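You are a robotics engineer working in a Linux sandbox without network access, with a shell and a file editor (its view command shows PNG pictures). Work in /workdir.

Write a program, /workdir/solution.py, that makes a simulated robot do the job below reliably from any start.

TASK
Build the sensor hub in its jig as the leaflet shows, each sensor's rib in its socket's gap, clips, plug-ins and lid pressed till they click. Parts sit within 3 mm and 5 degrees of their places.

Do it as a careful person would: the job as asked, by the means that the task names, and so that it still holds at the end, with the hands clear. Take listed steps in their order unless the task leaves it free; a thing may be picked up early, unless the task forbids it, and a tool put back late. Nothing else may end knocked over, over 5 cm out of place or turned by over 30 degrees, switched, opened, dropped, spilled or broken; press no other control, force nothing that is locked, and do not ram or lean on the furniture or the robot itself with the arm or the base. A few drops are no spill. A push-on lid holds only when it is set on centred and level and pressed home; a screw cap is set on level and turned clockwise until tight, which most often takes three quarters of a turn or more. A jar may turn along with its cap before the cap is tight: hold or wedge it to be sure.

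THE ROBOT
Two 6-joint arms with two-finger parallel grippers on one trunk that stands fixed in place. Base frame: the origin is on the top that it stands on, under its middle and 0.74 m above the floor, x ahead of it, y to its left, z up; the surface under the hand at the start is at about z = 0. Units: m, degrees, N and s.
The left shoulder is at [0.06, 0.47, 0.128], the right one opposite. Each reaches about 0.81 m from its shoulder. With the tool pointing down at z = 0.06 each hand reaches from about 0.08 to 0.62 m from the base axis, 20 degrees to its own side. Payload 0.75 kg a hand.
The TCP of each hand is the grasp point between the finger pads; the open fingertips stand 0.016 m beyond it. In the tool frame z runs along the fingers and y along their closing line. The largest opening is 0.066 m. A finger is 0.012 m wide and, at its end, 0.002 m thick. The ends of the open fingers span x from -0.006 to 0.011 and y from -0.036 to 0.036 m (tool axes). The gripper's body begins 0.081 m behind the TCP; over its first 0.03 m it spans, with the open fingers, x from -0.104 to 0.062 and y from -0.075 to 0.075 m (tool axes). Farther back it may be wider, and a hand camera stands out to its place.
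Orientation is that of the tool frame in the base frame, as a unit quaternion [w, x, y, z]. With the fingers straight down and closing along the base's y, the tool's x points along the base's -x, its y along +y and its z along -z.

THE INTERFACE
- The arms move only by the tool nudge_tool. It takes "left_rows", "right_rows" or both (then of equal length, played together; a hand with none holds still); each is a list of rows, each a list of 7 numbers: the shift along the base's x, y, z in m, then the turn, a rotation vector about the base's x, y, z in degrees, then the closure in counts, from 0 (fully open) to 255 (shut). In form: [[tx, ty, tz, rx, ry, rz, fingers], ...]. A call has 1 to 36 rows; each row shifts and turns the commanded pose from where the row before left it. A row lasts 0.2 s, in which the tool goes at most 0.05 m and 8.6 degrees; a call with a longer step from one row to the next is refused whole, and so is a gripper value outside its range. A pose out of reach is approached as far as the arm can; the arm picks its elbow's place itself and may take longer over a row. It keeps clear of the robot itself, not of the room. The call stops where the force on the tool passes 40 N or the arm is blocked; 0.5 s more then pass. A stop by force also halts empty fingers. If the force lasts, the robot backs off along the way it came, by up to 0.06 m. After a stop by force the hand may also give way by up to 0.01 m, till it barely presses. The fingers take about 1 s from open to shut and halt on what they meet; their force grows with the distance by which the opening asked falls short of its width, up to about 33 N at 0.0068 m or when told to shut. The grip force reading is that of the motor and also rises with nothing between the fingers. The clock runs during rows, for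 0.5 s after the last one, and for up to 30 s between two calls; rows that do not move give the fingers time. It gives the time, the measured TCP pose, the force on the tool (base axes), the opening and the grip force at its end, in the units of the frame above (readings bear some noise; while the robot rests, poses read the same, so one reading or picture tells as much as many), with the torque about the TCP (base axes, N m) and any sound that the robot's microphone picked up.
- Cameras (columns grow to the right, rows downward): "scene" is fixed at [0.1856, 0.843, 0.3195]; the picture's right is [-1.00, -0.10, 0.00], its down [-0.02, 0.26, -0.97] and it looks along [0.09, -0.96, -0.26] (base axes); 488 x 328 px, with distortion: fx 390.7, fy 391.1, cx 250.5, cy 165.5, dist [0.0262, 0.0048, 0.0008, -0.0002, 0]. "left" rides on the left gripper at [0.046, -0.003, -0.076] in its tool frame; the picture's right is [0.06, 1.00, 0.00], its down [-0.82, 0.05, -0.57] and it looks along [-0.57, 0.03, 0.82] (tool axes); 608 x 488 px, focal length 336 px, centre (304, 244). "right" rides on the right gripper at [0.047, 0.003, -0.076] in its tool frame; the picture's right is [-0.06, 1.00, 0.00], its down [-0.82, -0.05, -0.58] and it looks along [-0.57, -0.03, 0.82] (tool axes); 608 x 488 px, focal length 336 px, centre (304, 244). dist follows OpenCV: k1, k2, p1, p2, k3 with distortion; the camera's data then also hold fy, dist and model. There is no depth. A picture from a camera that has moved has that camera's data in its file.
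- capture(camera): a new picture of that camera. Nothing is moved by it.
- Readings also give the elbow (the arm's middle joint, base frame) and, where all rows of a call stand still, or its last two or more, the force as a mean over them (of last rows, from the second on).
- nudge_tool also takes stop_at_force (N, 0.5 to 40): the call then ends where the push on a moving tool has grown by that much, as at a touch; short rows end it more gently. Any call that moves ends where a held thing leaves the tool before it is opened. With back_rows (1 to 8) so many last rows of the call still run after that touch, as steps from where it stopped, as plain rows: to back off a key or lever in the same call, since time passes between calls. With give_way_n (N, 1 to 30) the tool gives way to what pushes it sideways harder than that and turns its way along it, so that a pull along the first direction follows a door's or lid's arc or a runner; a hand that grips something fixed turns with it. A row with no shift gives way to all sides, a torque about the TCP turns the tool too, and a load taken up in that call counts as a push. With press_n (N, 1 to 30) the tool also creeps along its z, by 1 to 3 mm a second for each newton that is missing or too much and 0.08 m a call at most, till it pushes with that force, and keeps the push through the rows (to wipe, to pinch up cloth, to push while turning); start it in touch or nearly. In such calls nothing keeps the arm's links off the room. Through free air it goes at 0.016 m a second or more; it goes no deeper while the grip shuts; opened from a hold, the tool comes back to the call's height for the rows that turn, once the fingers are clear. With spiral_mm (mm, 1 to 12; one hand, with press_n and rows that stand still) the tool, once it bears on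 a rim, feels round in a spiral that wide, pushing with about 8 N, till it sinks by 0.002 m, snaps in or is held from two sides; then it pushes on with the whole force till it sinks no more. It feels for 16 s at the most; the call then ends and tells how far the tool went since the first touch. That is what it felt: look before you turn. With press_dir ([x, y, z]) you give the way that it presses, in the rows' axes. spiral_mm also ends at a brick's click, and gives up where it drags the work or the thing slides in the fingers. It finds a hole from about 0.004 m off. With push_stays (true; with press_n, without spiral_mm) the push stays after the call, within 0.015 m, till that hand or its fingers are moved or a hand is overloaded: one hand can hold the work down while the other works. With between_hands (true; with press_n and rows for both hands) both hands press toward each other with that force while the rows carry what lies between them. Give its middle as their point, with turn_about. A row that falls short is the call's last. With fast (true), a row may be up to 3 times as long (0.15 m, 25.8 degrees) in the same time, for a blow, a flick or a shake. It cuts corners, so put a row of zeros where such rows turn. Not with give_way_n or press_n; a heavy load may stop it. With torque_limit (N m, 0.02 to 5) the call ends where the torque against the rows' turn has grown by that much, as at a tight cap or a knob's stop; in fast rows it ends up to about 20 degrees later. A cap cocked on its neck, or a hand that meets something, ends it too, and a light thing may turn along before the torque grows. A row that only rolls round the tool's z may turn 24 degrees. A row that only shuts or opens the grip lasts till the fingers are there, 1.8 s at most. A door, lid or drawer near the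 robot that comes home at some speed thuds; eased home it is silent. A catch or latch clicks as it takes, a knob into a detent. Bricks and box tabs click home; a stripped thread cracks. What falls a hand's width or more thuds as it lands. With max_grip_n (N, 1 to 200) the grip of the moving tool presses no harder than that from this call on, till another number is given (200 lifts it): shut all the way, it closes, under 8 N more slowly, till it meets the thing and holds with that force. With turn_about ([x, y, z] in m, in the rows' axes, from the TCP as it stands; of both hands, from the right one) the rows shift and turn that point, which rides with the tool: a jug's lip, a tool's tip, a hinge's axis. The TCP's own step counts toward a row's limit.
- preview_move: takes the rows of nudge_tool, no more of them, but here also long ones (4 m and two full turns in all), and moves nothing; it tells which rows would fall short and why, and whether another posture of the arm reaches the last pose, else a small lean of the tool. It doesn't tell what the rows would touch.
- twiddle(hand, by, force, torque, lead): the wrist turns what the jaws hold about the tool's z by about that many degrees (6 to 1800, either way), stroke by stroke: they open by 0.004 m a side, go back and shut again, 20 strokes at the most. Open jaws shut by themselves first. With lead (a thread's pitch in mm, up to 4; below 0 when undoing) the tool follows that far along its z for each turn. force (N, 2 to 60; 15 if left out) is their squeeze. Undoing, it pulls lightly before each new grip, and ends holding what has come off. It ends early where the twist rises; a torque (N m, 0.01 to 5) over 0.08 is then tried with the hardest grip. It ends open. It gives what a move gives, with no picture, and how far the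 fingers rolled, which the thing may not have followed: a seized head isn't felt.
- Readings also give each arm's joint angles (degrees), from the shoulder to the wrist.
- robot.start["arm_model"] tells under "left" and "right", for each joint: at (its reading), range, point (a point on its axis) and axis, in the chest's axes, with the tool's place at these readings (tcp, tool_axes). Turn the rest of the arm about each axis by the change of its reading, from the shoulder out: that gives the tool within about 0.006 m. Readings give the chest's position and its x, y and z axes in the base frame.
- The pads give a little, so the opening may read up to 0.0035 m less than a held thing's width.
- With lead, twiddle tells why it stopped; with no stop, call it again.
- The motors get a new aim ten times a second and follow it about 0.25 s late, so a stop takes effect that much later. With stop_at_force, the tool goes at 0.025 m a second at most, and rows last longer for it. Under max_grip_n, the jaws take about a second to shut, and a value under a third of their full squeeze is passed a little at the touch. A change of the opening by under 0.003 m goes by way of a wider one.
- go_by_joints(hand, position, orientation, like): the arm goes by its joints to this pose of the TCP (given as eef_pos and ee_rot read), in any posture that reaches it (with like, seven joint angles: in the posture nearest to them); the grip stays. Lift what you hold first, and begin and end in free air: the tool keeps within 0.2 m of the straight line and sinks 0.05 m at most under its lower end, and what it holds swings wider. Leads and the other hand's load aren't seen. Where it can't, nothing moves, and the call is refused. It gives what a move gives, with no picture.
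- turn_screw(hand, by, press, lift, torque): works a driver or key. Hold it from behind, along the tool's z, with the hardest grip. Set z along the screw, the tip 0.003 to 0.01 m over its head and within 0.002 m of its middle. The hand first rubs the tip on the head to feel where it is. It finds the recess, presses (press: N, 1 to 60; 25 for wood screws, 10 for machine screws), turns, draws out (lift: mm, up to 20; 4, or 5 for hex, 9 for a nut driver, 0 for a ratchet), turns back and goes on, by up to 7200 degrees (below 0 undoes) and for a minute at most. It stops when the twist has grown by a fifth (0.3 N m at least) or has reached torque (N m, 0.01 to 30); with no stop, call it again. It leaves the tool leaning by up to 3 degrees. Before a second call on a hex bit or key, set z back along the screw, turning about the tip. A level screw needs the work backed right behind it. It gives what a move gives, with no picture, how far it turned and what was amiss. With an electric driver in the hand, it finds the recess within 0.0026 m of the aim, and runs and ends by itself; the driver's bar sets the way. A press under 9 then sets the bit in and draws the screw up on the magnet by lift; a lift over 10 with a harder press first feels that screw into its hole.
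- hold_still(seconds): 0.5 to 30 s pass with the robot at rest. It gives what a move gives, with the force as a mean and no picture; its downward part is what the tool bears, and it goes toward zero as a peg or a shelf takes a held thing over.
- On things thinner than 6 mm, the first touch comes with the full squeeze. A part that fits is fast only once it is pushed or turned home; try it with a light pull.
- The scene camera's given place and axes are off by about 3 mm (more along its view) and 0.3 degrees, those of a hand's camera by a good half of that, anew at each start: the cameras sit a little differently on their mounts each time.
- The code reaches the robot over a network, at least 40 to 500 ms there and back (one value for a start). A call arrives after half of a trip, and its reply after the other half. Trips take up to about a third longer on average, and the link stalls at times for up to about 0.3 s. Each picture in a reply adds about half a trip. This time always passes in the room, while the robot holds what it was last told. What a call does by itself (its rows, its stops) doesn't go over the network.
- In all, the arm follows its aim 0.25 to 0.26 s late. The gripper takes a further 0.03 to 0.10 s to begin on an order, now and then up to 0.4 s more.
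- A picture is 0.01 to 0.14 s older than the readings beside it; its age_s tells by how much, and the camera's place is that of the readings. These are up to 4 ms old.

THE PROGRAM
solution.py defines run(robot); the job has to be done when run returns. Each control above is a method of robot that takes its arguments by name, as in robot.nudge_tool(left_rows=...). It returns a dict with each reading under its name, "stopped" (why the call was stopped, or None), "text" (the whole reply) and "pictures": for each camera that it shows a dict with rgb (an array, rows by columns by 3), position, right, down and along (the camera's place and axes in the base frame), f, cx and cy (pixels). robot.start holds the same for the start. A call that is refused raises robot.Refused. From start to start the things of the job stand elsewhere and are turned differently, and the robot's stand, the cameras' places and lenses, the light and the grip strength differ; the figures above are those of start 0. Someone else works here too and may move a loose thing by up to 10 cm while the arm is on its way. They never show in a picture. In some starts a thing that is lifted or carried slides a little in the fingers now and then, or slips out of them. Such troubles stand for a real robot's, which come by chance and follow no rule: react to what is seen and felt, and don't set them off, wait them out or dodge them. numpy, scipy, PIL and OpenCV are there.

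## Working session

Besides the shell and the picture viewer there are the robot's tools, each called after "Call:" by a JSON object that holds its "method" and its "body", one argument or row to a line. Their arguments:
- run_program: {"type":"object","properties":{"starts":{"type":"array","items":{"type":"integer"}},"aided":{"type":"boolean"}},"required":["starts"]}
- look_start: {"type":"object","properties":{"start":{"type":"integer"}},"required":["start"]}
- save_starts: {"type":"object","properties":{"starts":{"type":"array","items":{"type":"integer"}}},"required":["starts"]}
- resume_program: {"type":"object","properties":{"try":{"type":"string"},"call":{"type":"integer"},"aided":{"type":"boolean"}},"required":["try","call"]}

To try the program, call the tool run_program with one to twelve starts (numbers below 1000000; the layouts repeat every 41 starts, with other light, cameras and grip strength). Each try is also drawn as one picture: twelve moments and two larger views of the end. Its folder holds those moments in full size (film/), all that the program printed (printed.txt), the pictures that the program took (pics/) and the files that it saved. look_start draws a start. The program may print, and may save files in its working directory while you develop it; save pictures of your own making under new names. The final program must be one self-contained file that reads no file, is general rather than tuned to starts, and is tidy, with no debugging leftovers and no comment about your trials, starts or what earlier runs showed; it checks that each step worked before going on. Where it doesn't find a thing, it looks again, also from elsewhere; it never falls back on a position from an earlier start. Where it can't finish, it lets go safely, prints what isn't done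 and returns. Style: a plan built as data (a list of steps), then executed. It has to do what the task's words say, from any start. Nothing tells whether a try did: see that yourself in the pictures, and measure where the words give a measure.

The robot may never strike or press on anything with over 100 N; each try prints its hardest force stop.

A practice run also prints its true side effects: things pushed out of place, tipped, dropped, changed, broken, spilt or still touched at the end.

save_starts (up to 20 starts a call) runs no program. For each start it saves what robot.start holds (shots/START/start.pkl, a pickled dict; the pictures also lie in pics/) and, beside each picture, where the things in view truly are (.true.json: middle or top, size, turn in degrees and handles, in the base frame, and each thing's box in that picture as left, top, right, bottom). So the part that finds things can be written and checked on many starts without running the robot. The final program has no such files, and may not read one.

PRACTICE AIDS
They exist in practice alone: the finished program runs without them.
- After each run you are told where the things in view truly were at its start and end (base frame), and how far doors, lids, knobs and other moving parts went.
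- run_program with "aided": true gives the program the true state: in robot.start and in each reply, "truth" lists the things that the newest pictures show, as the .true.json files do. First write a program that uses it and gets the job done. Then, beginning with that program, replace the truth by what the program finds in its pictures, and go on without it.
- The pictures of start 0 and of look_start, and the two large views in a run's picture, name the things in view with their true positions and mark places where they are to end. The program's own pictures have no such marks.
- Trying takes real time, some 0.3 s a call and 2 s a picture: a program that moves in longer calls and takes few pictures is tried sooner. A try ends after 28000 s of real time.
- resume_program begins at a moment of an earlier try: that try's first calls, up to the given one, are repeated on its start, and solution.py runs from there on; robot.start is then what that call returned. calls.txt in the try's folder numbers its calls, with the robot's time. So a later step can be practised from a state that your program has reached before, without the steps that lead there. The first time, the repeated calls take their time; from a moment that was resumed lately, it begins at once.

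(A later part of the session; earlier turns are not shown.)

```bash
cd /workdir && sed -n 860,1280p solution.py
```

```text
            if -self.miss(T, point)[2] > above + 0.7 * MM:
                self.glide(self.descent(raised(T, above), point))

    def lower(self, T, point=FINGERTIP):
        """Comes down to the pose T, or as far as what it touches allows."""
        self.follow(self.descent(T, point))

    def bear(self, newtons, point=FINGERTIP):
        """Pushes down with about that force at a point of the tool, where it touches, by straining the joints' springs."""
        levers = -(lever(self.pose[:3, :3] @ point) @ self.jacobian(self.q + self.bend(self.q)))[2]
        aim = self.q + newtons * levers / STIFFNESS + SLACK * np.clip(levers / 0.1, -1, 1) * min(newtons, 1)
        return self.send([*np.linspace(self.aim, aim, 4)[1:], aim])

    def body(self, q, opening):
        """Points on the hand, the forearm and what is held, and the room that each of them needs."""
        T, pivots = self.pose_at(q), self.chain(q + self.bend(q))[0]
        load = carry(T @ self.hold, self.held.shape.probes) if self.held else np.empty((0, 3))
        return (np.r_[carry(T, HAND_POINTS + opening * HAND_SLIDES), np.linspace(*pivots[2:4], 6), load],
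                np.r_[HAND_ROOM, np.full(6, 0.04), np.zeros(len(load))])

    def open_to(self, width):
        self.closure = float(np.clip(255 * (1 - width / WIDEST), 0, 255))
        self.send([self.aim] * 2)

    def look(self):
        reply = self.robot.capture(camera=self.side)
        self.listen(reply)
        view = View(reply['pictures'][self.side], self, self.q, self.opening)
        return view

    def find_fingers(self, views):
        """Learns how the camera sits on the hand from the outline of the open fingers in these views."""
        still = np.percentile([view.rgb for view in views], 60, axis=0)
        view = View(dict(views[0].picture, rgb=still), self, self.q, WIDEST)
        view.pose = self.given_mount
        view.clear[:] = 0
        view.clear[100:300, 40:-40] = 1
        fingers = Shape(finger_solids(views[0].opening), creases=False)
        found = fit([view], fingers, np.eye(4), spread(1.6, 1.6, 0.2, 0.2), (20, 14, 8, 4, 2, 2), 3)
        self.mount = inverse(found.pose) @ self.given_mount


# ---------------------------------------------------------------------------- the bench

class Thing:
    """Something on the bench, in a hand or in the hub."""

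    def __init__(self, name, pose):
        self.name, self.shape, self.pose = name, SHAPES[name], pose

    @property
    def middle(self):
        return carry(self.pose, self.shape.middle)

    def distance(self, points, room=0.0, limit=0.05):
        """The least distance, up to the limit, to any of these points with that much room round each."""
        local = carry(inverse(self.pose), np.atleast_2d(points))
        room = np.broadcast_to(room, len(local))
        near = np.maximum(local - self.shape.high, self.shape.low - local).max(1) - room < limit
        return min(limit, (self.shape.distance(local[near]) - room[near]).min()) if near.any() else limit


def clearance(things, points, needs, limit):
    """How far, up to the limit, these points keep from the bench and the things, beyond what each needs."""
    gaps = (cdist([thing.middle for thing in things], points) - needs).min(1)
    near = [thing for thing, gap in zip(things, gaps) if gap < thing.shape.radius + limit]
    return min([(points[:, 2] - needs).min(), limit] + [thing.distance(points, needs, limit) for thing in near])


def outlook(arm, bearing, radius, height, spin, lean):
    """A tool pose by its bearing from the shoulder, the camera's turn from there, and the lean that way."""
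    bearing, spin = arm.inward * bearing * DEG, arm.inward * spin * DEG
    place = np.r_[arm.shoulder[:2], height] + radius * rot_z(bearing)[:, 0]
    return frame(place, rot_z(bearing + spin) @ rot_y(-lean * DEG) @ DOWNWARD)


WORK_MIDDLE = (0.25, 0, 0)
LANDMARKS = ('jig', 'board', 'lid', 'tray')
BENCH_X, BENCH_Y = (-0.24, 0.78), (-0.59, 0.59)


# ---------------------------------------------------------------------------- calibration

Sighting = namedtuple('Sighting', 'view thing in_tool whiten')


def sighting(view, thing, found):
    """What a fit in one view says of a thing's pose in the tool's frame, and how firmly."""
    arm_doubt = lever(found.pose[:3, 3] - view.tool[:3, 3]) * spread(0.3, 0.3, 0.07, 0.07)
    doubt = np.linalg.inv(found.information / 4 + np.diag(spread(50, 50, 20, 20) ** -2)) + arm_doubt @ arm_doubt.T
    return Sighting(view, thing, inverse(view.tool) @ found.pose, np.linalg.inv(np.linalg.cholesky(doubt)))


def adjust(arms, sightings, rounds=4):
    """Finds the arms' errors, and the poses of the things lying flat on the bench, that agree with the sightings."""
    things = list(dict.fromkeys(s.thing for s in sightings))
    sizes = [len(ERROR_SPREAD)] * len(arms) + [6] * len(things)
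    columns = {key: slice(end - size, end) for key, size, end in zip(arms + things, sizes, np.cumsum(sizes))}
    stiffness = np.concatenate([ERROR_SPREAD] * len(arms) + [spread(300, 0.2, 0.05, 90)] * len(things)) ** -2
    for _ in range(rounds):
        level = [twist_between(t.pose, frame(t.pose[:3, 3] * (1, 1, 0), rot_z(heading(t.pose[:, 0])))) for t in things]
        normal, pull = np.diag(stiffness), stiffness * np.concatenate([-arm.error for arm in arms] + level)
        for s in sightings:
            arm = s.view.arm
            tool = arm.pose_at(s.view.q)
            slopes = np.zeros((6, len(pull)))
            slopes[:, columns[arm]] = s.whiten @ lever(s.thing.pose[:3, 3] - tool[:3, 3]) @ arm.error_slopes(s.view.q)
            slopes[:, columns[s.thing]] = -s.whiten
            miss = s.whiten @ twist_between(tool @ s.in_tool, s.thing.pose)
            weight = 1 / np.sqrt(1 + miss @ miss / 10)
            normal += weight * slopes.T @ slopes
            pull += weight * slopes.T @ miss
        step = np.linalg.solve(normal, pull)
        for arm in arms:
            arm.set_error(arm.error + step[columns[arm]])
        for thing in things:
            thing.pose = nudged(thing.pose, step[columns[thing]])


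def spot(view, shape, T, radius, turns):
    """The best fit of a large shape in one view whose pose is only roughly known."""
    starts = search([view], shape, [turned(T, turn * DEG) for turn in turns], radius, 5 * MM)[:2]
    fits = [fit([view], shape, start, spread(20, 15, 5, 5), (12, 8, 5, 3, 2), 5) for _, start in starts]
    return max(fits, key=lambda found: found.score)


def find_jig(arms, views):
    """The jig, or None.  The arms are calibrated by its sightings as they come in."""
    for view in views:
        view.refresh()
    jig = Thing('jig', frame(WORK_MIDDLE))
    share = lambda view: view.share(jig.shape, jig.pose)
    fits = [spot(view, jig.shape, jig.pose, 0.13, range(0, 180, 6)) for view in sorted(views, key=share)[-4:]]
    best = max(fits, key=lambda found: found.score)
    if best.score < 0.4:
        return None
    jig.pose, sightings = best.pose, []
    for view in sorted(views, key=share, reverse=True):
        view.refresh()
        if share(view) > 0.3:
            found = spot(view, jig.shape, jig.pose, 0.06, (-8, -4, 0, 4, 8))
            if found.score > 0.42:
                sightings.append(sighting(view, jig, found))
                adjust(arms, sightings)
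    if not sightings:
        return None
    for view in views:
        view.refresh()
    studs = Shape([solid for solid in jig.shape.solids if solid.paint == 'brass'])
    jig.pose = max((jig.pose, turned(jig.pose, np.pi)),
                   key=lambda T: search([s.view for s in sightings], studs, [T], MM, MM)[0][0])
    return jig


def recalibrate(arms, views, things, reaches):
    """Fits the large things in each view by itself, and adjusts the arms to all those sightings."""
    sightings = []
    for view, thing in itertools.product(views, things):
        if thing.name in LANDMARKS and view.share(thing.shape, thing.pose) > 0.25 and norm(thing.middle - view.eye) < 0.55:
            found = fit([view], thing.shape, thing.pose, spread(10, 10, 3, 3), reaches,
                        scene=[other for other in things if other is not thing])
            if found.score > 0.45:
                sightings.append(sighting(view, thing, found))
    adjust(arms, sightings, 6)
    for view in views:
        view.refresh()
    return sightings


# ---------------------------------------------------------------------------- finding things

def grid(pitch, z, xs=BENCH_X, ys=BENCH_Y):
    return np.stack(np.meshgrid(np.arange(*xs, pitch), np.arange(*ys, pitch), z, indexing='ij'), -1)[:, :, 0]


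def heights(things, points):
    """The height of the topmost surface at each point of the bench."""
    eye = np.add(WORK_MIDDLE, 100 * UP)
    rays = unit(np.reshape(points, (-1, 3)) - eye)
    return np.maximum(eye[2] + rays[:, 2] * cast_rays(things, eye, rays)[0], 0).reshape(np.shape(points)[:-1])


def middling(layers, weights):
    """The weighted median of a stack of layers."""
    rows = []
    for values, shares in zip(layers.swapaxes(0, 1), np.broadcast_to(weights, layers.shape).swapaxes(0, 1)):
        order = values.argsort(0)
        total = np.take_along_axis(shares, order, 0).cumsum(0)
        middle = np.take_along_axis(order, (total >= total[-1] / 2).argmax(0)[None], 0)
        rows.append(np.take_along_axis(values, middle, 0)[0])
    return np.array(rows)


def colour_cast(views):
    """How the tones in one camera's views differ from those of the paints, judged by the bare bench."""
    points = grid(0.01, 0, (0.05, 0.5), (-0.45, 0.45)).reshape(1, -1, 3)
    tones = np.concatenate([sample(v.tones(2), v.project(points))[v.shows(v.project(points))] for v in views])
    return np.median(tones[tones[:, 1] < np.median(tones[:, 1])], 0) - BENCH_TONE


def from_above(views, points):
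    """The tones that the views agree on at a level grid of points."""
    layers, weights = [np.broadcast_to(BENCH_TONE, points.shape)], [np.full(points.shape[:2], 0.01)]
    for view in views:
        pixels = view.project(points)
        layers.append(sample(view.tones(1.5), pixels) - np.float32(view.arm.cast))
        weights.append(view.shows(pixels) / norm(points - view.eye) ** 2)
    return middling(np.array(layers, np.float32), np.array(weights, np.float32)[..., None])


def find_large(views, name, level, count=1, scene=(), where=lambda points: True, pitch=4 * MM):
    """Finds things by matching their look from above, at the height of level, and then fitting their edges."""
    shape = SHAPES[name]
    reach = pitch * round(shape.radius / pitch + 3)
    points = grid(pitch, level)
    bench = from_above(views, points)
    bench[cv2.dilate(heights(scene, points), np.ones((3, 3))) > 0] = BENCH_TONE
    bench = cv2.copyMakeBorder(bench, *[round(reach / pitch)] * 4, cv2.BORDER_CONSTANT, value=BENCH_TONE.tolist())
    patch = grid(pitch, level, *[(-reach, reach + pitch / 2)] * 2)
    yaws = np.arange(0, 360 / KINDS[name].turns, 6) * DEG
    likeness = []
    for yaw in yaws:
        look = cast_rays([Thing(name, frame(R=rot_z(yaw)))], 10 * UP, unit(patch.reshape(-1, 3) - 10 * UP))[1]
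        look = cv2.GaussianBlur(look.reshape(patch.shape).astype(np.float32), (0, 0), 0.7)
        likeness.append(cv2.matchTemplate(bench, look, cv2.TM_CCOEFF_NORMED))
    best, fits = np.max(likeness, 0) * where(points), []
    for _ in range(count + 2):
        cell = np.unravel_index(best.argmax(), best.shape)
        best[norm(points - points[cell]) < 0.6 * shape.radius] = -1
        T = frame(points[cell] * (1, 1, 0), rot_z(yaws[np.argmax([layer[cell] for layer in likeness])]))
        chosen = best_views(views, shape, T, 8)
        flips = range(0, 360, 180 * KINDS[name].turns)
        guesses = [turned(T, (turn + flip) * DEG) for turn in range(-12, 13, 4) for flip in flips]
        T = search(chosen, shape, guesses, shape.radius / 3, shape.radius / 24)[0][1]
        T = search(chosen, shape, [turned(T, turn * DEG) for turn in range(-3, 4)], shape.radius / 10, 3 * MM)[0][1]
        flat = fit(chosen, shape, T, spread(15, 0.5, 0.1, 5), (8, 5, 3, 2), 6, scene=scene)
        aslant = fit(chosen, shape, T, spread(15, 10, 8, 5), (16, 12, 8, 5, 3, 2), 6, scene=scene) if name in GRIPS else flat
        fits.append(aslant if aslant.score > flat.score + 0.1 else flat)
    fits.sort(key=lambda found: -found.score)
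    return [Thing(name, found.pose) for found in fits[:count] if found.score > 0.43]


def best_views(views, shape, T, count):
    worth = [view.share(shape, T) / norm(carry(T, shape.middle) - view.eye) for view in views]
    return [views[k] for k in np.argsort(worth)[::-1][:count] if worth[k] > 0]


def oddness(view, things):
    """At half size: how much each pixel differs from the level surface that it should show, and where that can be told."""
    tones = view.tones(1.0)[::2, ::2]
    size = tones.shape[:2]
    rays = view.rays(np.stack(np.meshgrid(*(2 * np.arange(n) for n in size[::-1])), -1))
    usable = (view.clear[::2, ::2] > 0) & (rays[..., 2] < -0.5)
    _, tone, rise = cast_rays(things, view.eye, rays[usable])
    surface = np.zeros(size, np.float32)
    surface[usable] = np.where(rise > 0.95, np.round(tone[:, 0], 2), 0)
    odd, valid = np.zeros((*size, 3), np.float32), np.zeros(size, np.float32)
    scale = view.f / 2 / view.eye[2]
    window = (2 * int(0.012 * scale) + 1,) * 2
    mean = lambda image: cv2.blur(cv2.blur(image, window), window)
    for value, count in zip(*np.unique(surface[surface != 0], return_counts=True)):
        if count > (0.03 * scale) ** 2:
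            weight = inside = cv2.erode((surface == value).astype(np.float32), np.ones((3, 3)))
            for _ in range(3):
                off = tones - mean(tones * weight[..., None]) / (mean(weight) + 1e-6)[..., None]
                weight = inside / (1 + (off * off).sum(2) / 0.01)
            odd += off * inside[..., None]
            valid += inside
    strength = np.minimum(norm(odd * np.float32([0.6, 1, 1])), 0.6)
    blur = lambda image: cv2.GaussianBlur(image, (0, 0), 0.003 * scale)
    return blur(strength) / np.maximum(blur(valid), 0.6), blur(valid)


def odd_spots(views, things, least, pitch=3 * MM):
    """Places, oddest first, where the views agree that there is something besides the known things."""
    points = grid(pitch, 0)
    points[..., 2] = heights(things, points) + 6 * MM
    layers, weights = [np.zeros(points.shape[:2])], [np.full(points.shape[:2], 1.0)]
    for view in views:
        odd, valid = sample(np.dstack(oddness(view, things)), view.project(points) / 2).transpose(2, 0, 1)
        layers.append(odd)
        weights.append((valid > 0.45) / norm(points - view.eye) ** 3)
    odd = cv2.GaussianBlur(middling(np.array(layers, np.float32), np.array(weights, np.float32)), (0, 0), 1.2)
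    xx, yy, xy = (cv2.Sobel(odd, -1, *order) for order in ((2, 0), (0, 2), (1, 1)))
    roundness = -(xx + yy) / 2 - np.hypot((xx - yy) / 2, xy)
    peaks = (roundness >= cv2.dilate(roundness, np.ones((7, 7)))) & (roundness > least) & (odd > 0.04)
    return points[peaks][np.argsort(-roundness[peaks])] - 6 * MM * UP


def resting(shape, R, place):
    """The pose of a shape that is turned by R and lies on the point place."""
    corners = shape.corners @ R.T
    middle = (corners.min(0) + corners.max(0)) / 2
    return frame(place - np.r_[middle[:2], corners[:, 2].min()], R)


def rest_poses(name, place, rest, step=15):
    """The poses of a part that lies in one way at a place, however it is turned."""
    R = rot_y(rest[1] * DEG) @ rot_x(rest[0] * DEG)
    yaws = np.arange(0, 360 / (KINDS[name].turns if abs(R[2, 2]) > 0.99 else 1), step) * DEG
    return [resting(SHAPES[name], rot_z(yaw) @ R, place) for yaw in yaws]


def painted(views, place, name):
    """The area near a place that has the main colour of that kind of part, in the view that shows most."""
    paint = (TONES @ SHAPES[name].colours[0])[1:]
    points = grid(MM, 8 * MM, *[(-0.012, 0.0125)] * 2) + place
    areas = [0]
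    for view in views:
        pixels = view.project(points)
        tones = np.log(sample(view.smooth, pixels)) @ TONES.T - view.arm.cast
        hue = tones[..., 1:]
        if norm(paint) > 0.2:
            like = (unit(hue) @ unit(paint) > 0.92) & (norm(hue) > 0.3 + max(0, BENCH_TONE[1:] @ unit(paint)))
        else:
            like = (norm(hue) < 0.17) & (tones[..., 0] > BENCH_TONE[0] - 0.6)
        areas.append((like & view.shows(pixels)).sum())
    return max(areas) * MM ** 2


def mark_seen(views, name, T):
    """How plainly the marked end of a part at the pose T shows its mark, and the other end none; below 0 if it is otherwise."""
    shape, total = SHAPES[name], 0
    (marked, tone), half = MARKS[name], (shape.high - shape.low) / 2
    for view, end in itertools.product(views, (-1, 1)):
        rings = [[(k * x, k * y, end) for x, y in ((1, 0), (0, 1), (-1, 0), (0, -1))] for k in (0.2, 0.76)]
        points = carry(T, shape.middle + half * rings)
        sight = view.eye - points[0].mean(0)
        width = view.f * half[1] * end * (T[:3, 2] @ sight) / (sight @ sight)
        if width > 4 and view.shows(view.project(points)).all():
            inner, outer = np.median(np.log(sample(view.smooth, view.project(points))), 1) @ TONES.T
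            total += end * marked * min(width / 10, 1) * np.clip((inner - outer) @ tone / 0.25 - 1, -1, 1)
    return total


def right_way_round(views, name, T):
    """The pose T, or that turned end for end, whichever the part's mark speaks for."""
    if name not in MARKS or mark_seen(views, name, T) > -0.15:
        return T
    shape = SHAPES[name]
    T = T @ frame(shape.middle, rot_x(np.pi)) @ frame(-shape.middle)
    return fit(views[:4], shape, T, spread(1, 0.4, 0.5, 2), (3, 2), 3).pose


def identify(views, name, place, scene, radius=12 * MM, enough=0.8):
    """The best fit of one kind of part lying somehow near a place; a score of enough ends the search."""
    shape, fits = SHAPES[name], []
    scene = [thing for thing in scene if thing.distance(place) < 0.04]
    ground = [thing for thing in scene if thing.name == 'tray']
    for rest in KINDS[name].rests:
        starts = []
        for _, T in search(views, shape, rest_poses(name, place, rest), radius, 1.5 * MM, 50, ground):
            if len(starts) < 4 and all(angle_between(T, other) > 55 * DEG for other in starts):
                starts.append(T)
        doubt = spread(4, 1, 1 if abs(starts[0][2, 2]) > 0.99 else 6, 10)
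        fits += [fit(views, shape, T, doubt, (5, 3, 2), 2.5, scene=scene) for T in starts]
        best = max(fits, key=lambda found: found.merit)
        if best.score > enough:
            break
    return best


def views_of(views, place, things, count):
    """The nearest views that have a clear sight of a place."""
    probes = place + np.array([(0, 0, 12), (9, 0, 6), (-9, 0, 6), (0, 9, 6), (0, -9, 6)]) * MM
    worth = []
    for view in views:
        shown = view.shows(view.project(probes))
        if shown.any():
            shown &= cast_rays(things, view.eye, unit(probes - view.eye))[0] > norm(probes - view.eye) - 15 * MM
        worth.append(shown.mean() ** 3 / norm(place - view.eye))
    return [views[k] for k in np.argsort(worth)[::-1][:count] if worth[k] > 0.2]


def find_small(views, things, wanted, where, good, least=0.015, most=45):
    """As many small parts of each kind as are wanted, at most, besides the known things and at places that pass where."""
    finds = []
    for place in list(filter(where, odd_spots(views, things, least)))[:most]:
        scene = things + [thing for thing, _ in finds]
        if any(thing.distance(place + 4 * MM * UP) < 4 * MM for thing in scene if thing.name in SMALL):
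            continue
        chosen = views_of(views, place, scene, 7)
        names = [name for name in SMALL if sum(t.name == name and score > 0.75 for t, score in finds) < wanted[name]]
        fits = {name: identify(chosen[:4], name, place, scene) for name in names if painted(chosen, place, name) > 25 * MM ** 2}
        if 'clip' in fits and 'spacer' in fits and norm(fits['clip'].pose[:2, 3] - fits['spacer'].pose[:2, 3]) < 8 * MM:
            del fits['spacer']
        name = max(fits, key=lambda n: fits[n].merit, default=None)
        if name and fits[name].score > good + 0.15 * (len(chosen) < 2) and fits[name].count > 15:
            thing = Thing(name, right_way_round(chosen, name, fits[name].pose))
            inside = carry(thing.pose, 0.7 * thing.shape.probes + 0.3 * thing.shape.middle)
            if all(other.distance(inside) > -1 * MM for other in scene):
                finds.append((thing, fits[name].score))
    finds.sort(key=lambda entry: -entry[1])
    return [thing for name in SMALL for thing in [t for t, _ in finds if t.name == name][:wanted[name]]]


def settled(name, T, things):
    """The pose T made exact where the part plainly lies flat on the bench or a tray; a round part has its x level."""
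    shape, R = SHAPES[name], T[:3, :3]
    middle = carry(T, shape.middle)
    if KINDS[name].turns > 2 and abs(R[2, 2]) < 0.99:
        R = R @ rot_z(heading(R[2]) - np.pi / 2)
    ups = [(rot_y(b * DEG) @ rot_x(a * DEG) @ P[:3, :3])[2] for a, b in KINDS[name].rests or [(0, 0)] for P in alike(name, np.eye(4))]
    up = R @ max(ups, key=lambda v: v @ R[2])
    if up[2] > np.cos((5 if name in SMALL else 1.5) * DEG):
        R = from_rotvec(np.cross(up, UP)) @ R
    T = frame(middle - R @ shape.middle, R)
    above = carry(T, shape.corners)[:, 2].min() - heights([thing for thing in things if thing.name == 'tray'], middle)
    return raised(T, -above) if abs(above) < 2 * MM else T


# ---------------------------------------------------------------------------- choosing grasps

# The part's axis along which the fingers close, its width there, and the middle and half size of the face for the pads.
Grip = namedtuple('Grip', 'axis width middle half')
GRIPS = {
    'spacer': [Grip(0, 12.7, (0, 0, 8), (3, 4.8))],
    'clip': [Grip(0, 13, (0, 0, 8), (3, 5))],
    'relay': [Grip(1, 15, (0, 0, 15), (10, 9)), Grip(0, 20, (0, 0, 15), (7.5, 9))],
    'fuse': [Grip(1, 4.8, (0, 0, 14), (9, 5)), Grip(0, 19, (0, 0, 14.5), (2, 4.5))],
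    'block': [Grip(1, 14.1, (0, 0, 12.5), (12, 5.5)), Grip(0, 25, (0, 0, 12.5), (7, 5.5))],
```

```bash
cd /workdir && sed -n 1280,1660p solution.py
```

```text
    'block': [Grip(1, 14.1, (0, 0, 12.5), (12, 5.5)), Grip(0, 25, (0, 0, 12.5), (7, 5.5))],
    'sensor': [Grip(1, 10, (-5, 0, 8.5), (5, 4)), Grip(0, 20, (0, 0, 8.5), (5, 4))],
    'board': [Grip(1, 16, (*HEATSINK, 12), (11, 9)), Grip(0, 22, (*HEATSINK, 13), (8, 9))],
    'lid': [Grip(1, 34.3, (0, 0, 53.5), (12, 7.5))],
}
RIMS = {'relay': 5.9, 'fuse': 6.5, 'block': 5.9, 'sensor': 3.6}     # how deep a part sits in its socket
FREEBOARD = 3                                                       # how far the fingers keep above a rim, to press home
PAD = np.array([3.1, 0, 12]) * MM
CAMERA = np.array([46, 0, -110]) * MM      # about where it looks from just before a grasp
FINGER_END = np.array([(x, 0, FINGER[1, 0]) for x in FINGER[1, 1:3]]) * MM

Stance = namedtuple('Stance', 'cost tool gap')
Move = namedtuple('Move', 'cost arm hold width start end')


def alike(name, T):
    """All the poses in which a part looks as at T."""
    turns = KINDS[name].turns
    return [T @ frame(R=rot_z(2 * np.pi * k / turns)) for k in range(turns)]


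def families(name, T):
    """Those poses, grouped by which way is up in the part."""
    return [alike(name, T)] if abs(T[2, 2]) > 0.99 else [[P] for P in alike(name, T)]


def holds(name, start, end, spared, skew):
    """Ways to hold a part with the fingers above the ground at both poses: cost, its pose in the tool, its width.

    So many mm above the part's foot at the end are spared.  With a skew the fingers come at that angle
    to the part's faces, and turn it as they shut.
    """
    ups = start[2, :3], end[2, :3]
    for grip, side, angle in itertools.product(GRIPS[name], (-1, 1), np.arange(0, 360, 10) * DEG):
        y, across = side * np.eye(3)[grip.axis], np.eye(3)[1 - grip.axis]
        z = np.sin(angle) * across - np.cos(angle) * UP
        askew = max(abs(y @ up) for up in ups)
        if askew > 0.45 or max(z @ up for up in ups) > -np.cos(58 * DEG):
            continue
        R, middle = np.c_[np.cross(y, z), y, z], np.array(grip.middle) * MM
        tool = frame(middle - R @ PAD, R)
        for up, above in zip(ups, (0.3 * MM, max(spared, 0.3) * MM)):
            short = (SHAPES[name].corners @ up).min() + above - (carry(tool, FINGER_END) @ up).min()
            tool = shifted(tool, max(short, 0) * (up - (up @ y) * y))
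        face = [middle + (a * grip.half[0] * across + b * grip.half[1] * UP) * MM
                for a, b in itertools.product(np.linspace(-0.9, 0.9, 10), repeat=2)]
        x, _, depth = carry(inverse(tool), face).T / MM
        covered = (depth < FINGER[1, 0]) & (x > np.interp(depth, *FINGER.T[:2])) & (x < np.interp(depth, *FINGER.T[:3:2]))
        area = 4 * np.prod(grip.half) * covered.mean()
        if area > 10:
            hold = inverse(frame(middle, from_rotvec(skew * ups[0])) @ frame(-middle) @ tool)
            width = 2 * np.abs(carry(hold, SHAPES[name].corners)[:, 1]).max() if skew else grip.width * MM
            ends_unseen = name in MARKS and abs(unit(carry(tool, CAMERA))[2]) < 0.5
            yield 40 / area + (askew / 0.2) ** 2 + 2 * ends_unseen, hold, width


def postures(arm, tools):
    """Those of the tool poses that the arm reaches, easiest first: cost, pose, joint angles."""
    found = []
    for T in tools:
        q, reached = arm.joints_for(T)
        if reached and arm.joints_for(raised(T, 0.025))[1]:
            strain = np.r_[JOINT_RANGE[0] - q, q - JOINT_RANGE[1], (20 * DEG - q[2]) * 0.6] / (15 * DEG) + 1
            strain = np.maximum(strain, 0)
            tried = sum(norm(P[:3, 3] - T[:3, 3]) < 0.012 and angle_between(P, T) < 16 * DEG for P in arm.tried)
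            lean = (np.pi - tilt_of(T)) / (30 * DEG)
            found.append((lean ** 2 + 2 * strain @ strain + 0.05 * abs(q[5]) + 1.5 * tried, T, q))
    return sorted(found, key=lambda entry: entry[0])


def best_stance(arm, name, choices, hold, width, things):
    """Of the postures, the one that is easiest and leaves most room, with the gap to keep on each side of the part."""
    best = Stance(np.inf, None, 0)
    lifts = np.outer((2.5 * MM, 9 * MM, 20 * MM), UP)[:, None]
    for cost, T, q in choices:
        for gap in np.array([5.5, 3.5, 2]) * MM:
            if cost + crampedness(gap) >= best.cost - 0.05:
                break
            points, needs = arm.body(q, width + 2 * gap)
            swept = [tip + (0, side * (width / 2 + y), 0) for tip in FINGER_END for side in (-1, 1) for y in np.arange(MM, gap, MM)]
            room = min(clearance(things + [Thing(name, T @ hold)], np.concatenate(points + lifts), np.tile(needs, 3), 4 * MM),
                       clearance(things, carry(T, swept) + lifts[0], 0, 3 * MM) * 4 / 3)
            if cost + crampedness(room) < best.cost - 0.05 and arm.allows(T, width + 2 * gap):
                best = Stance(cost + crampedness(room), T, gap)
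    return best


def crampedness(room):
    return max(4 * MM / room - 1, 0) if room > 0.3 * MM else np.inf


def plan_move(arms, name, start, end, things, spared=0, skew=0):
    """The best way to carry a part from one pose to another in one grasp, or None."""
    options, best = [], None
    near = [arm for arm in arms if max(norm(T[:3, 3] - arm.shoulder) for T in (start, end)) < 0.83]
    for starts, ends in itertools.product(families(name, start), families(name, end)):
        for (cost, hold, width), arm in itertools.product(holds(name, starts[0], ends[0], spared, skew), near):
            first = postures(arm, [T @ inverse(hold) for T in starts])
            last = first and postures(arm, [T @ inverse(hold) for T in ends])
            if last:
                options.append((cost + first[0][0] + last[0][0], Move(cost, arm, hold, width, first, last)))
    for least, move in sorted(options, key=lambda entry: entry[0]):
        if best and least > best.cost - 0.3:
            break
        first = best_stance(move.arm, name, move.start, move.hold, move.width, things)
        if first.cost < np.inf:
            last = best_stance(move.arm, name, move.end, move.hold, move.width, things)
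            cost = move.cost + first.cost + last.cost
            if cost < (best.cost if best else np.inf):
                best = move._replace(cost=cost, start=first, end=last)
    return best


def free_spot(arm, near, things, size=0):
    """A spot on the bare bench with room round it, in easy reach and not far from a place."""
    spots = [outlook(arm, bearing, radius, 0, 0, 0)[:3, 3]
             for bearing in range(-4, 90, 3) for radius in np.arange(0.32, 0.53, 0.025)]
    posts = np.outer((0.003, 0.08), UP)
    room = lambda spot: min(thing.distance(spot + posts, (0, 0.07), 0.07 + size) for thing in things)
    return max(spots, key=lambda spot: room(spot) - 0.05 * norm(spot - near))


def plan_detour(arms, name, start, end, things, spared):
    """The first move of a way by a free spot, where the part is set down and grasped anew, or None.

    Its cost is that of the whole way.  Where two moves won't do, it is one that turns the part over.
    """
    spots = [free_spot(arm, start[:3, 3], things) for arm in arms if norm(start[:3, 3] - arm.shoulder) < 0.75]
    for rest in KINDS[name].rests[:1 if name == 'fuse' else 3]:
        stops = [T for spot in spots for T in rest_poses(name, spot, rest, 45)]
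        onward = [cost_of(plan_move(arms, name, T, end, things, spared), 30) for T in stops]
        best = None
        for k in np.argsort(onward):
            if onward[k] + 3 < cost_of(best):
                move = plan_move(arms, name, start, stops[k], things)
                if cost_of(move) + onward[k] + 2 < cost_of(best):
                    best = move._replace(cost=move.cost + onward[k] + 2)
        if best:
            return best
    return None


def plan_shift(arms, part, things):
    """A move that takes a part, as it lies, out of a cramped place to a free spot, or None."""
    arm = min(arms, key=lambda arm: norm(arm.shoulder - part.middle))
    spot = free_spot(arm, part.middle, things + [part], part.shape.radius)
    R = rot_z(heading(spot - arm.shoulder) - heading(part.middle - arm.shoulder)) @ part.pose[:3, :3]
    skews = (0, 12, -12, 24, -24, 36, -36, 48, -48) if part.name in SMALL else (0,)
    moves = (plan_move(arms, part.name, part.pose, resting(part.shape, R, spot), things, skew=skew * DEG) for skew in skews)
    return next(filter(None, moves), None)


def plan_landing(arm, things):
    """A pose at which to set down what is held, lying as nearly as it did as the hand allows, or None."""
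    part = arm.held
    spots = [free_spot(arm, arm.pose[:3, 3], things, part.shape.radius)] + [part.middle * (1, 1, 0)] * (part.name not in SMALL)
    axis = (part.pose @ inverse(arm.hold))[:3, 1]
    for tip in np.array([0, 12, -12, 24, -24, 40, -40]) * DEG:
        turns = [rot_z(yaw * DEG) @ from_rotvec(tip * axis) @ part.pose[:3, :3] for yaw in range(0, 360, 20)]
        for _, T, q in postures(arm, [resting(part.shape, R, spot) @ inverse(arm.hold) for R in turns for spot in spots]):
            points, needs = arm.body(q, arm.opening + 8 * MM)
            covered = Thing(part.name, T @ arm.hold).distance([thing.middle * (1, 1, 0) for thing in things]) < 0.015
            if not covered and clearance(things, points + 4 * MM * UP, needs, 4 * MM) > 2 * MM and arm.allows(T):
                return T @ arm.hold
    return None


def cost_of(move, otherwise=np.inf):
    return move.cost if move else otherwise


# ---------------------------------------------------------------------------- moving about and looking round

# Outlooks: bearing from the shoulder, radius, height, turn of the camera and lean.
PARK = (0, 0.25, 0.22, 0, -10)
SURVEY = [PARK, (5, 0.40, 0.22, 0, -10), (15, 0.40, 0.22, 90, -5), (32, 0.44, 0.22, 0, -5), (35, 0.46, 0.22, 120, 0),
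          (52, 0.47, 0.21, 0, 0), (72, 0.46, 0.21, 0, -5), (66, 0.46, 0.11, 0, 10), (62, 0.50, 0.11, 100, 0),
          (72, 0.50, 0.11, -100, 0), (72, 0.44, 0.21, -80, -5), (75, 0.38, 0.21, 60, -10), (60, 0.30, 0.22, 0, -15),
          (45, 0.30, 0.22, -100, -10), (55, 0.24, 0.22, 110, -10), (100, 0.20, 0.22, 0, -10), (50, 0.17, 0.22, 0, -10)]
TOURS = (0, 50)       # how much further the camera is turned, from one round of the outlooks to the next
CRUISE_HEIGHTS = (0.078, 0.1, 0.13, 0.17, 0.23)
CRUISE_ROOM = 0.02


class Cell:
    """The two arms and all that is known to be on the bench."""

    def __init__(self, robot):
        self.sounds = []
        self.arms = [Arm(robot, side, self.sounds) for side in ('left', 'right')]
        self.things = [Thing('mast', np.eye(4))] + [Thing('foot', frame(arm.shoulder * (1, 1, 0))) for arm in self.arms]
        self.fixed = list(self.things)

    def named(self, *names):
        return [thing for thing in self.things if thing.name in names]

    def besides(self, *things):
        return [thing for thing in self.things if thing not in things]

    def other(self, arm):
        return self.arms[1 - self.arms.index(arm)]

    def route(self, arm, T):
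        """Joint angles along the lowest way to the pose T that is clear of the things and of the other arm."""
        def room(q):
            points, needs = arm.body(q, arm.opening)
            between = (cdist(points, others) - needs[:, None] - others_need).min()
            return min(clearance(self.things, points, needs, 0.03), between - 0.02)

        def lowest(q):
            points, needs = arm.body(q, arm.opening)
            return (points[:, 2] - needs).min()

        others, others_need = self.other(arm).body(self.other(arm).q, self.other(arm).opening)
        A, end, ways = arm.pose, arm.joints_for(T)[0], []
        B, enough = arm.pose_at(end), min(CRUISE_ROOM, room(arm.q) - MM, room(end) - MM)
        for drawn_in, height in itertools.product((0, 0.08, 0.16), CRUISE_HEIGHTS):
            up = arm.line(A, arm.aloft(A, max(0, height - lowest(arm.q))), 0.02)
            down = arm.line(B, arm.aloft(B, max(0, height - lowest(end))), 0.012)[::-1] + [end]
            stops = [up[-1], down[0]]
            if drawn_in:
                poses = map(arm.pose_at, stops)
                stops[1:1] = [arm.joints_for(shifted(P, drawn_in * unit((arm.shoulder - P[:3, 3]) * (1, 1, 0))))[0]
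                              for P in poses]
            across = [q for a, b in zip(stops, stops[1:]) for q in arm.swing(a, b)]
            aloft = min(room(q) for a, b in zip(up[-1:] + across, across) for q in (b, (a + b) / 2))
            ways.append((min(aloft, *map(room, up + down)), up + up[-1:] + across + across[-1:] + down))
            if ways[-1][0] >= enough and aloft >= CRUISE_ROOM:
                return ways[-1][1]
        least, way = max(ways, key=lambda entry: entry[0])
        if least < min(enough, 0):
            raise Setback('there is no clear way for the arm')
        return way

    def travel(self, arm, T):
        for _ in range(2):
            way = self.route(arm, T)
            arm.glide(way, rest=2)
            if norm(arm.miss(arm.pose_at(way[-1]))) < 0.02:
                return True
        return False

    def can_look_from(self, arm, T):
        q, reached = arm.joints_for(T)
        return reached and clearance(self.things, *arm.body(q, WIDEST), 0.02) > 0.014

    def park(self, arm):
        """Takes an arm out of the other's way; tells whether it had to move."""
        return norm(arm.miss(outlook(arm, *PARK))) > 0.03 and self.travel(arm, outlook(arm, *PARK))

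    def tour(self, stops):
        """Pictures by the open hands from those of these arms' poses that there is a way to."""
        views = []
        for arm, T in stops:
            self.park(self.other(arm))
            if arm.closure:
                arm.open_to(WIDEST)
            if self.can_look_from(arm, T):
                self.travel(arm, T)
                views.append(arm.look())
        return views

    def grand_tour(self, turn=0):
        return self.tour((arm, outlook(arm, *np.add(stop, (0, 0, 0, turn, 0)))) for arm in self.arms for stop in SURVEY)

    def look_round(self, place, distance=0.15):
        """Pictures of a place from three sides."""
        arm = min(self.arms, key=lambda arm: norm(arm.shoulder - place))
        stops = []
        for spin in (-110, 0, 110):
            for lean, further in itertools.product((0, -15, 15, 30, 45), (0, 0.05)):
                R = rot_z(heading(place - arm.shoulder)) @ rot_y(-lean * DEG) @ rot_z(spin * DEG) @ DOWNWARD
                T = frame(place - R @ (-0.02, 0, distance + further), R)
                if self.can_look_from(arm, T):
                    stops.append((arm, T))
                    break
        return self.tour(stops)

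    def survey(self):
        """Calibrates the arms on what they see, and finds everything."""
        for arm in self.arms:
            self.park(arm)
        views, jig = [], None
        for turn in TOURS:
            if not jig:
                views += self.grand_tour(turn)
                for arm in self.arms:
                    arm.find_fingers([view for view in views if view.arm is arm])
                jig = find_jig(self.arms, views)
        if not jig:
            raise Impasse('the jig is not to be seen')
        recalibrate(self.arms, views, [jig], (8, 4, 2, 2))
        for arm in self.arms:
            arm.cast = colour_cast([view for view in views if view.arm is arm])
        self.things.append(jig)
        self.fixed.append(jig)
        self.seek_large(views)
        recalibrate(self.arms, views, self.things, (4, 2, 2))
        self.seek_small(views)
        if any(map(self.missing, [*GRIPS, 'tray'])):
            views += self.grand_tour(TOURS[-1])
            self.seek_large(views)
            self.seek_small(views)

    def missing(self, name):
        return KINDS[name].count - len(self.named(name))

    def seek_large(self, views):
        behind = lambda points: carry(inverse(self.named('jig')[0].pose), points)[..., 1] > 0
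        for name, level in (('lid', 0.05), ('board', 0.003), ('tray', 0.007)):
            if self.missing(name):
                self.things += find_large(views, name, level, self.missing(name), self.things)
        if self.missing('leaflet'):
            self.things += find_large(views, 'leaflet', 0, 1, self.things, behind)

    def seek_small(self, views):
        """Looks for the missing small parts on the bench and the trays, and then on top of the other things."""
        def beside(place, *names):
            return all(thing.distance(place) > 4 * MM for thing in self.named(*names))

        def in_reach(place):
            return -0.07 < place[0] < 0.74 and abs(place[1]) < 0.56 and place[2] < 0.07 and beside(place, 'mast', 'leaflet')

        def low(place):
            return place[2] < 6 * MM and beside(place, 'jig', 'board', 'lid', 'foot')

        for where, good in ((low, 0.55), (lambda place: not low(place), 0.65)):
            wanted = {name: self.missing(name) for name in SMALL}
            if any(wanted.values()):
                for part in find_small(views, self.things, wanted, lambda place: in_reach(place) and where(place), good):
                    self.things.append(Thing(part.name, settled(part.name, part.pose, self.things)))

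    def refit(self, views, thing, T):
        """The fit of a thing that lies about at the pose T.  One view from above tells little of its height and tilt."""
        scene = self.besides(thing)
        guesses = [turned(T, turn * DEG, carry(T, thing.shape.middle)) for turn in (0, -6, 6)]
        starts = search(views, thing.shape, guesses[:1 if KINDS[thing.name].turns > 2 else 3], 5 * MM, MM, scene=scene)
        slant = 1 - views[0].tool[2, 2] ** 2
        doubt = spread(3, 2, 3, 5) if len(views) > 1 else spread(3, 0.4 + 3 * slant, 0.5 if T[2, 2] > 0.999 else 2, 5)
        found = fit(views, thing.shape, starts[0][1], doubt, (6, 3, 2), 3, scene=scene)
        for start in [T] + [pose for _, pose in starts]:
            if found.score < 0.65:
                found = max(found, fit(views, thing.shape, start, doubt, (10, 6, 3, 2), 3, scene=scene), key=lambda f: f.score)
        return found._replace(pose=right_way_round(views, thing.name, found.pose))

    def take_stock(self, views):
        """Brings the loose things up to date on what these views show."""
        for thing in self.besides(*self.fixed, *self.named('leaflet')):
            near = [view for view in views if norm(view.eye - thing.middle) < 0.35]
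            if thing.name in SMALL:
                near = views_of(near, thing.middle - 6 * MM * UP, self.besides(thing), 3)
            near = [view for view in near if view.share(thing.shape, thing.pose) > 0.6][:4]
            if len(near) > 1:
                found = self.refit(near, thing, thing.pose)
                if found.score < (0.55 if thing.name in SMALL else 0.3):
                    self.things.remove(thing)
                else:
                    thing.pose = settled(thing.name, found.pose, self.besides(thing))
        self.seek_large(views)
        self.seek_small(views)


# ---------------------------------------------------------------------------- handling parts

ATTEMPTS = 8
PRESSES = (5, 8, 11, 14, 17, 20)                                                      # N
DITHERS = [(0, 0), (0, 0), (1, 0), (-1, 0), (0, 0.8), (0, -0.8), (2, 0), (-2, 0)]     # mm along and across the pads


def in_place(part, goal):
    """Whether a part is within the task's limits of a pose."""
    turn = tilt_of(part.pose) if KINDS[part.name].turns > 2 else min(angle_between(part.pose, T) for T in alike(part.name, goal))
    return norm(part.middle - carry(goal, part.shape.middle)) < 3 * MM and turn < 5 * DEG


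class Builder(Cell):
    """Carries out the steps of the plan."""

    def __init__(self, robot):
        super().__init__(robot)
        self.troubles = Setback, robot.Refused
```

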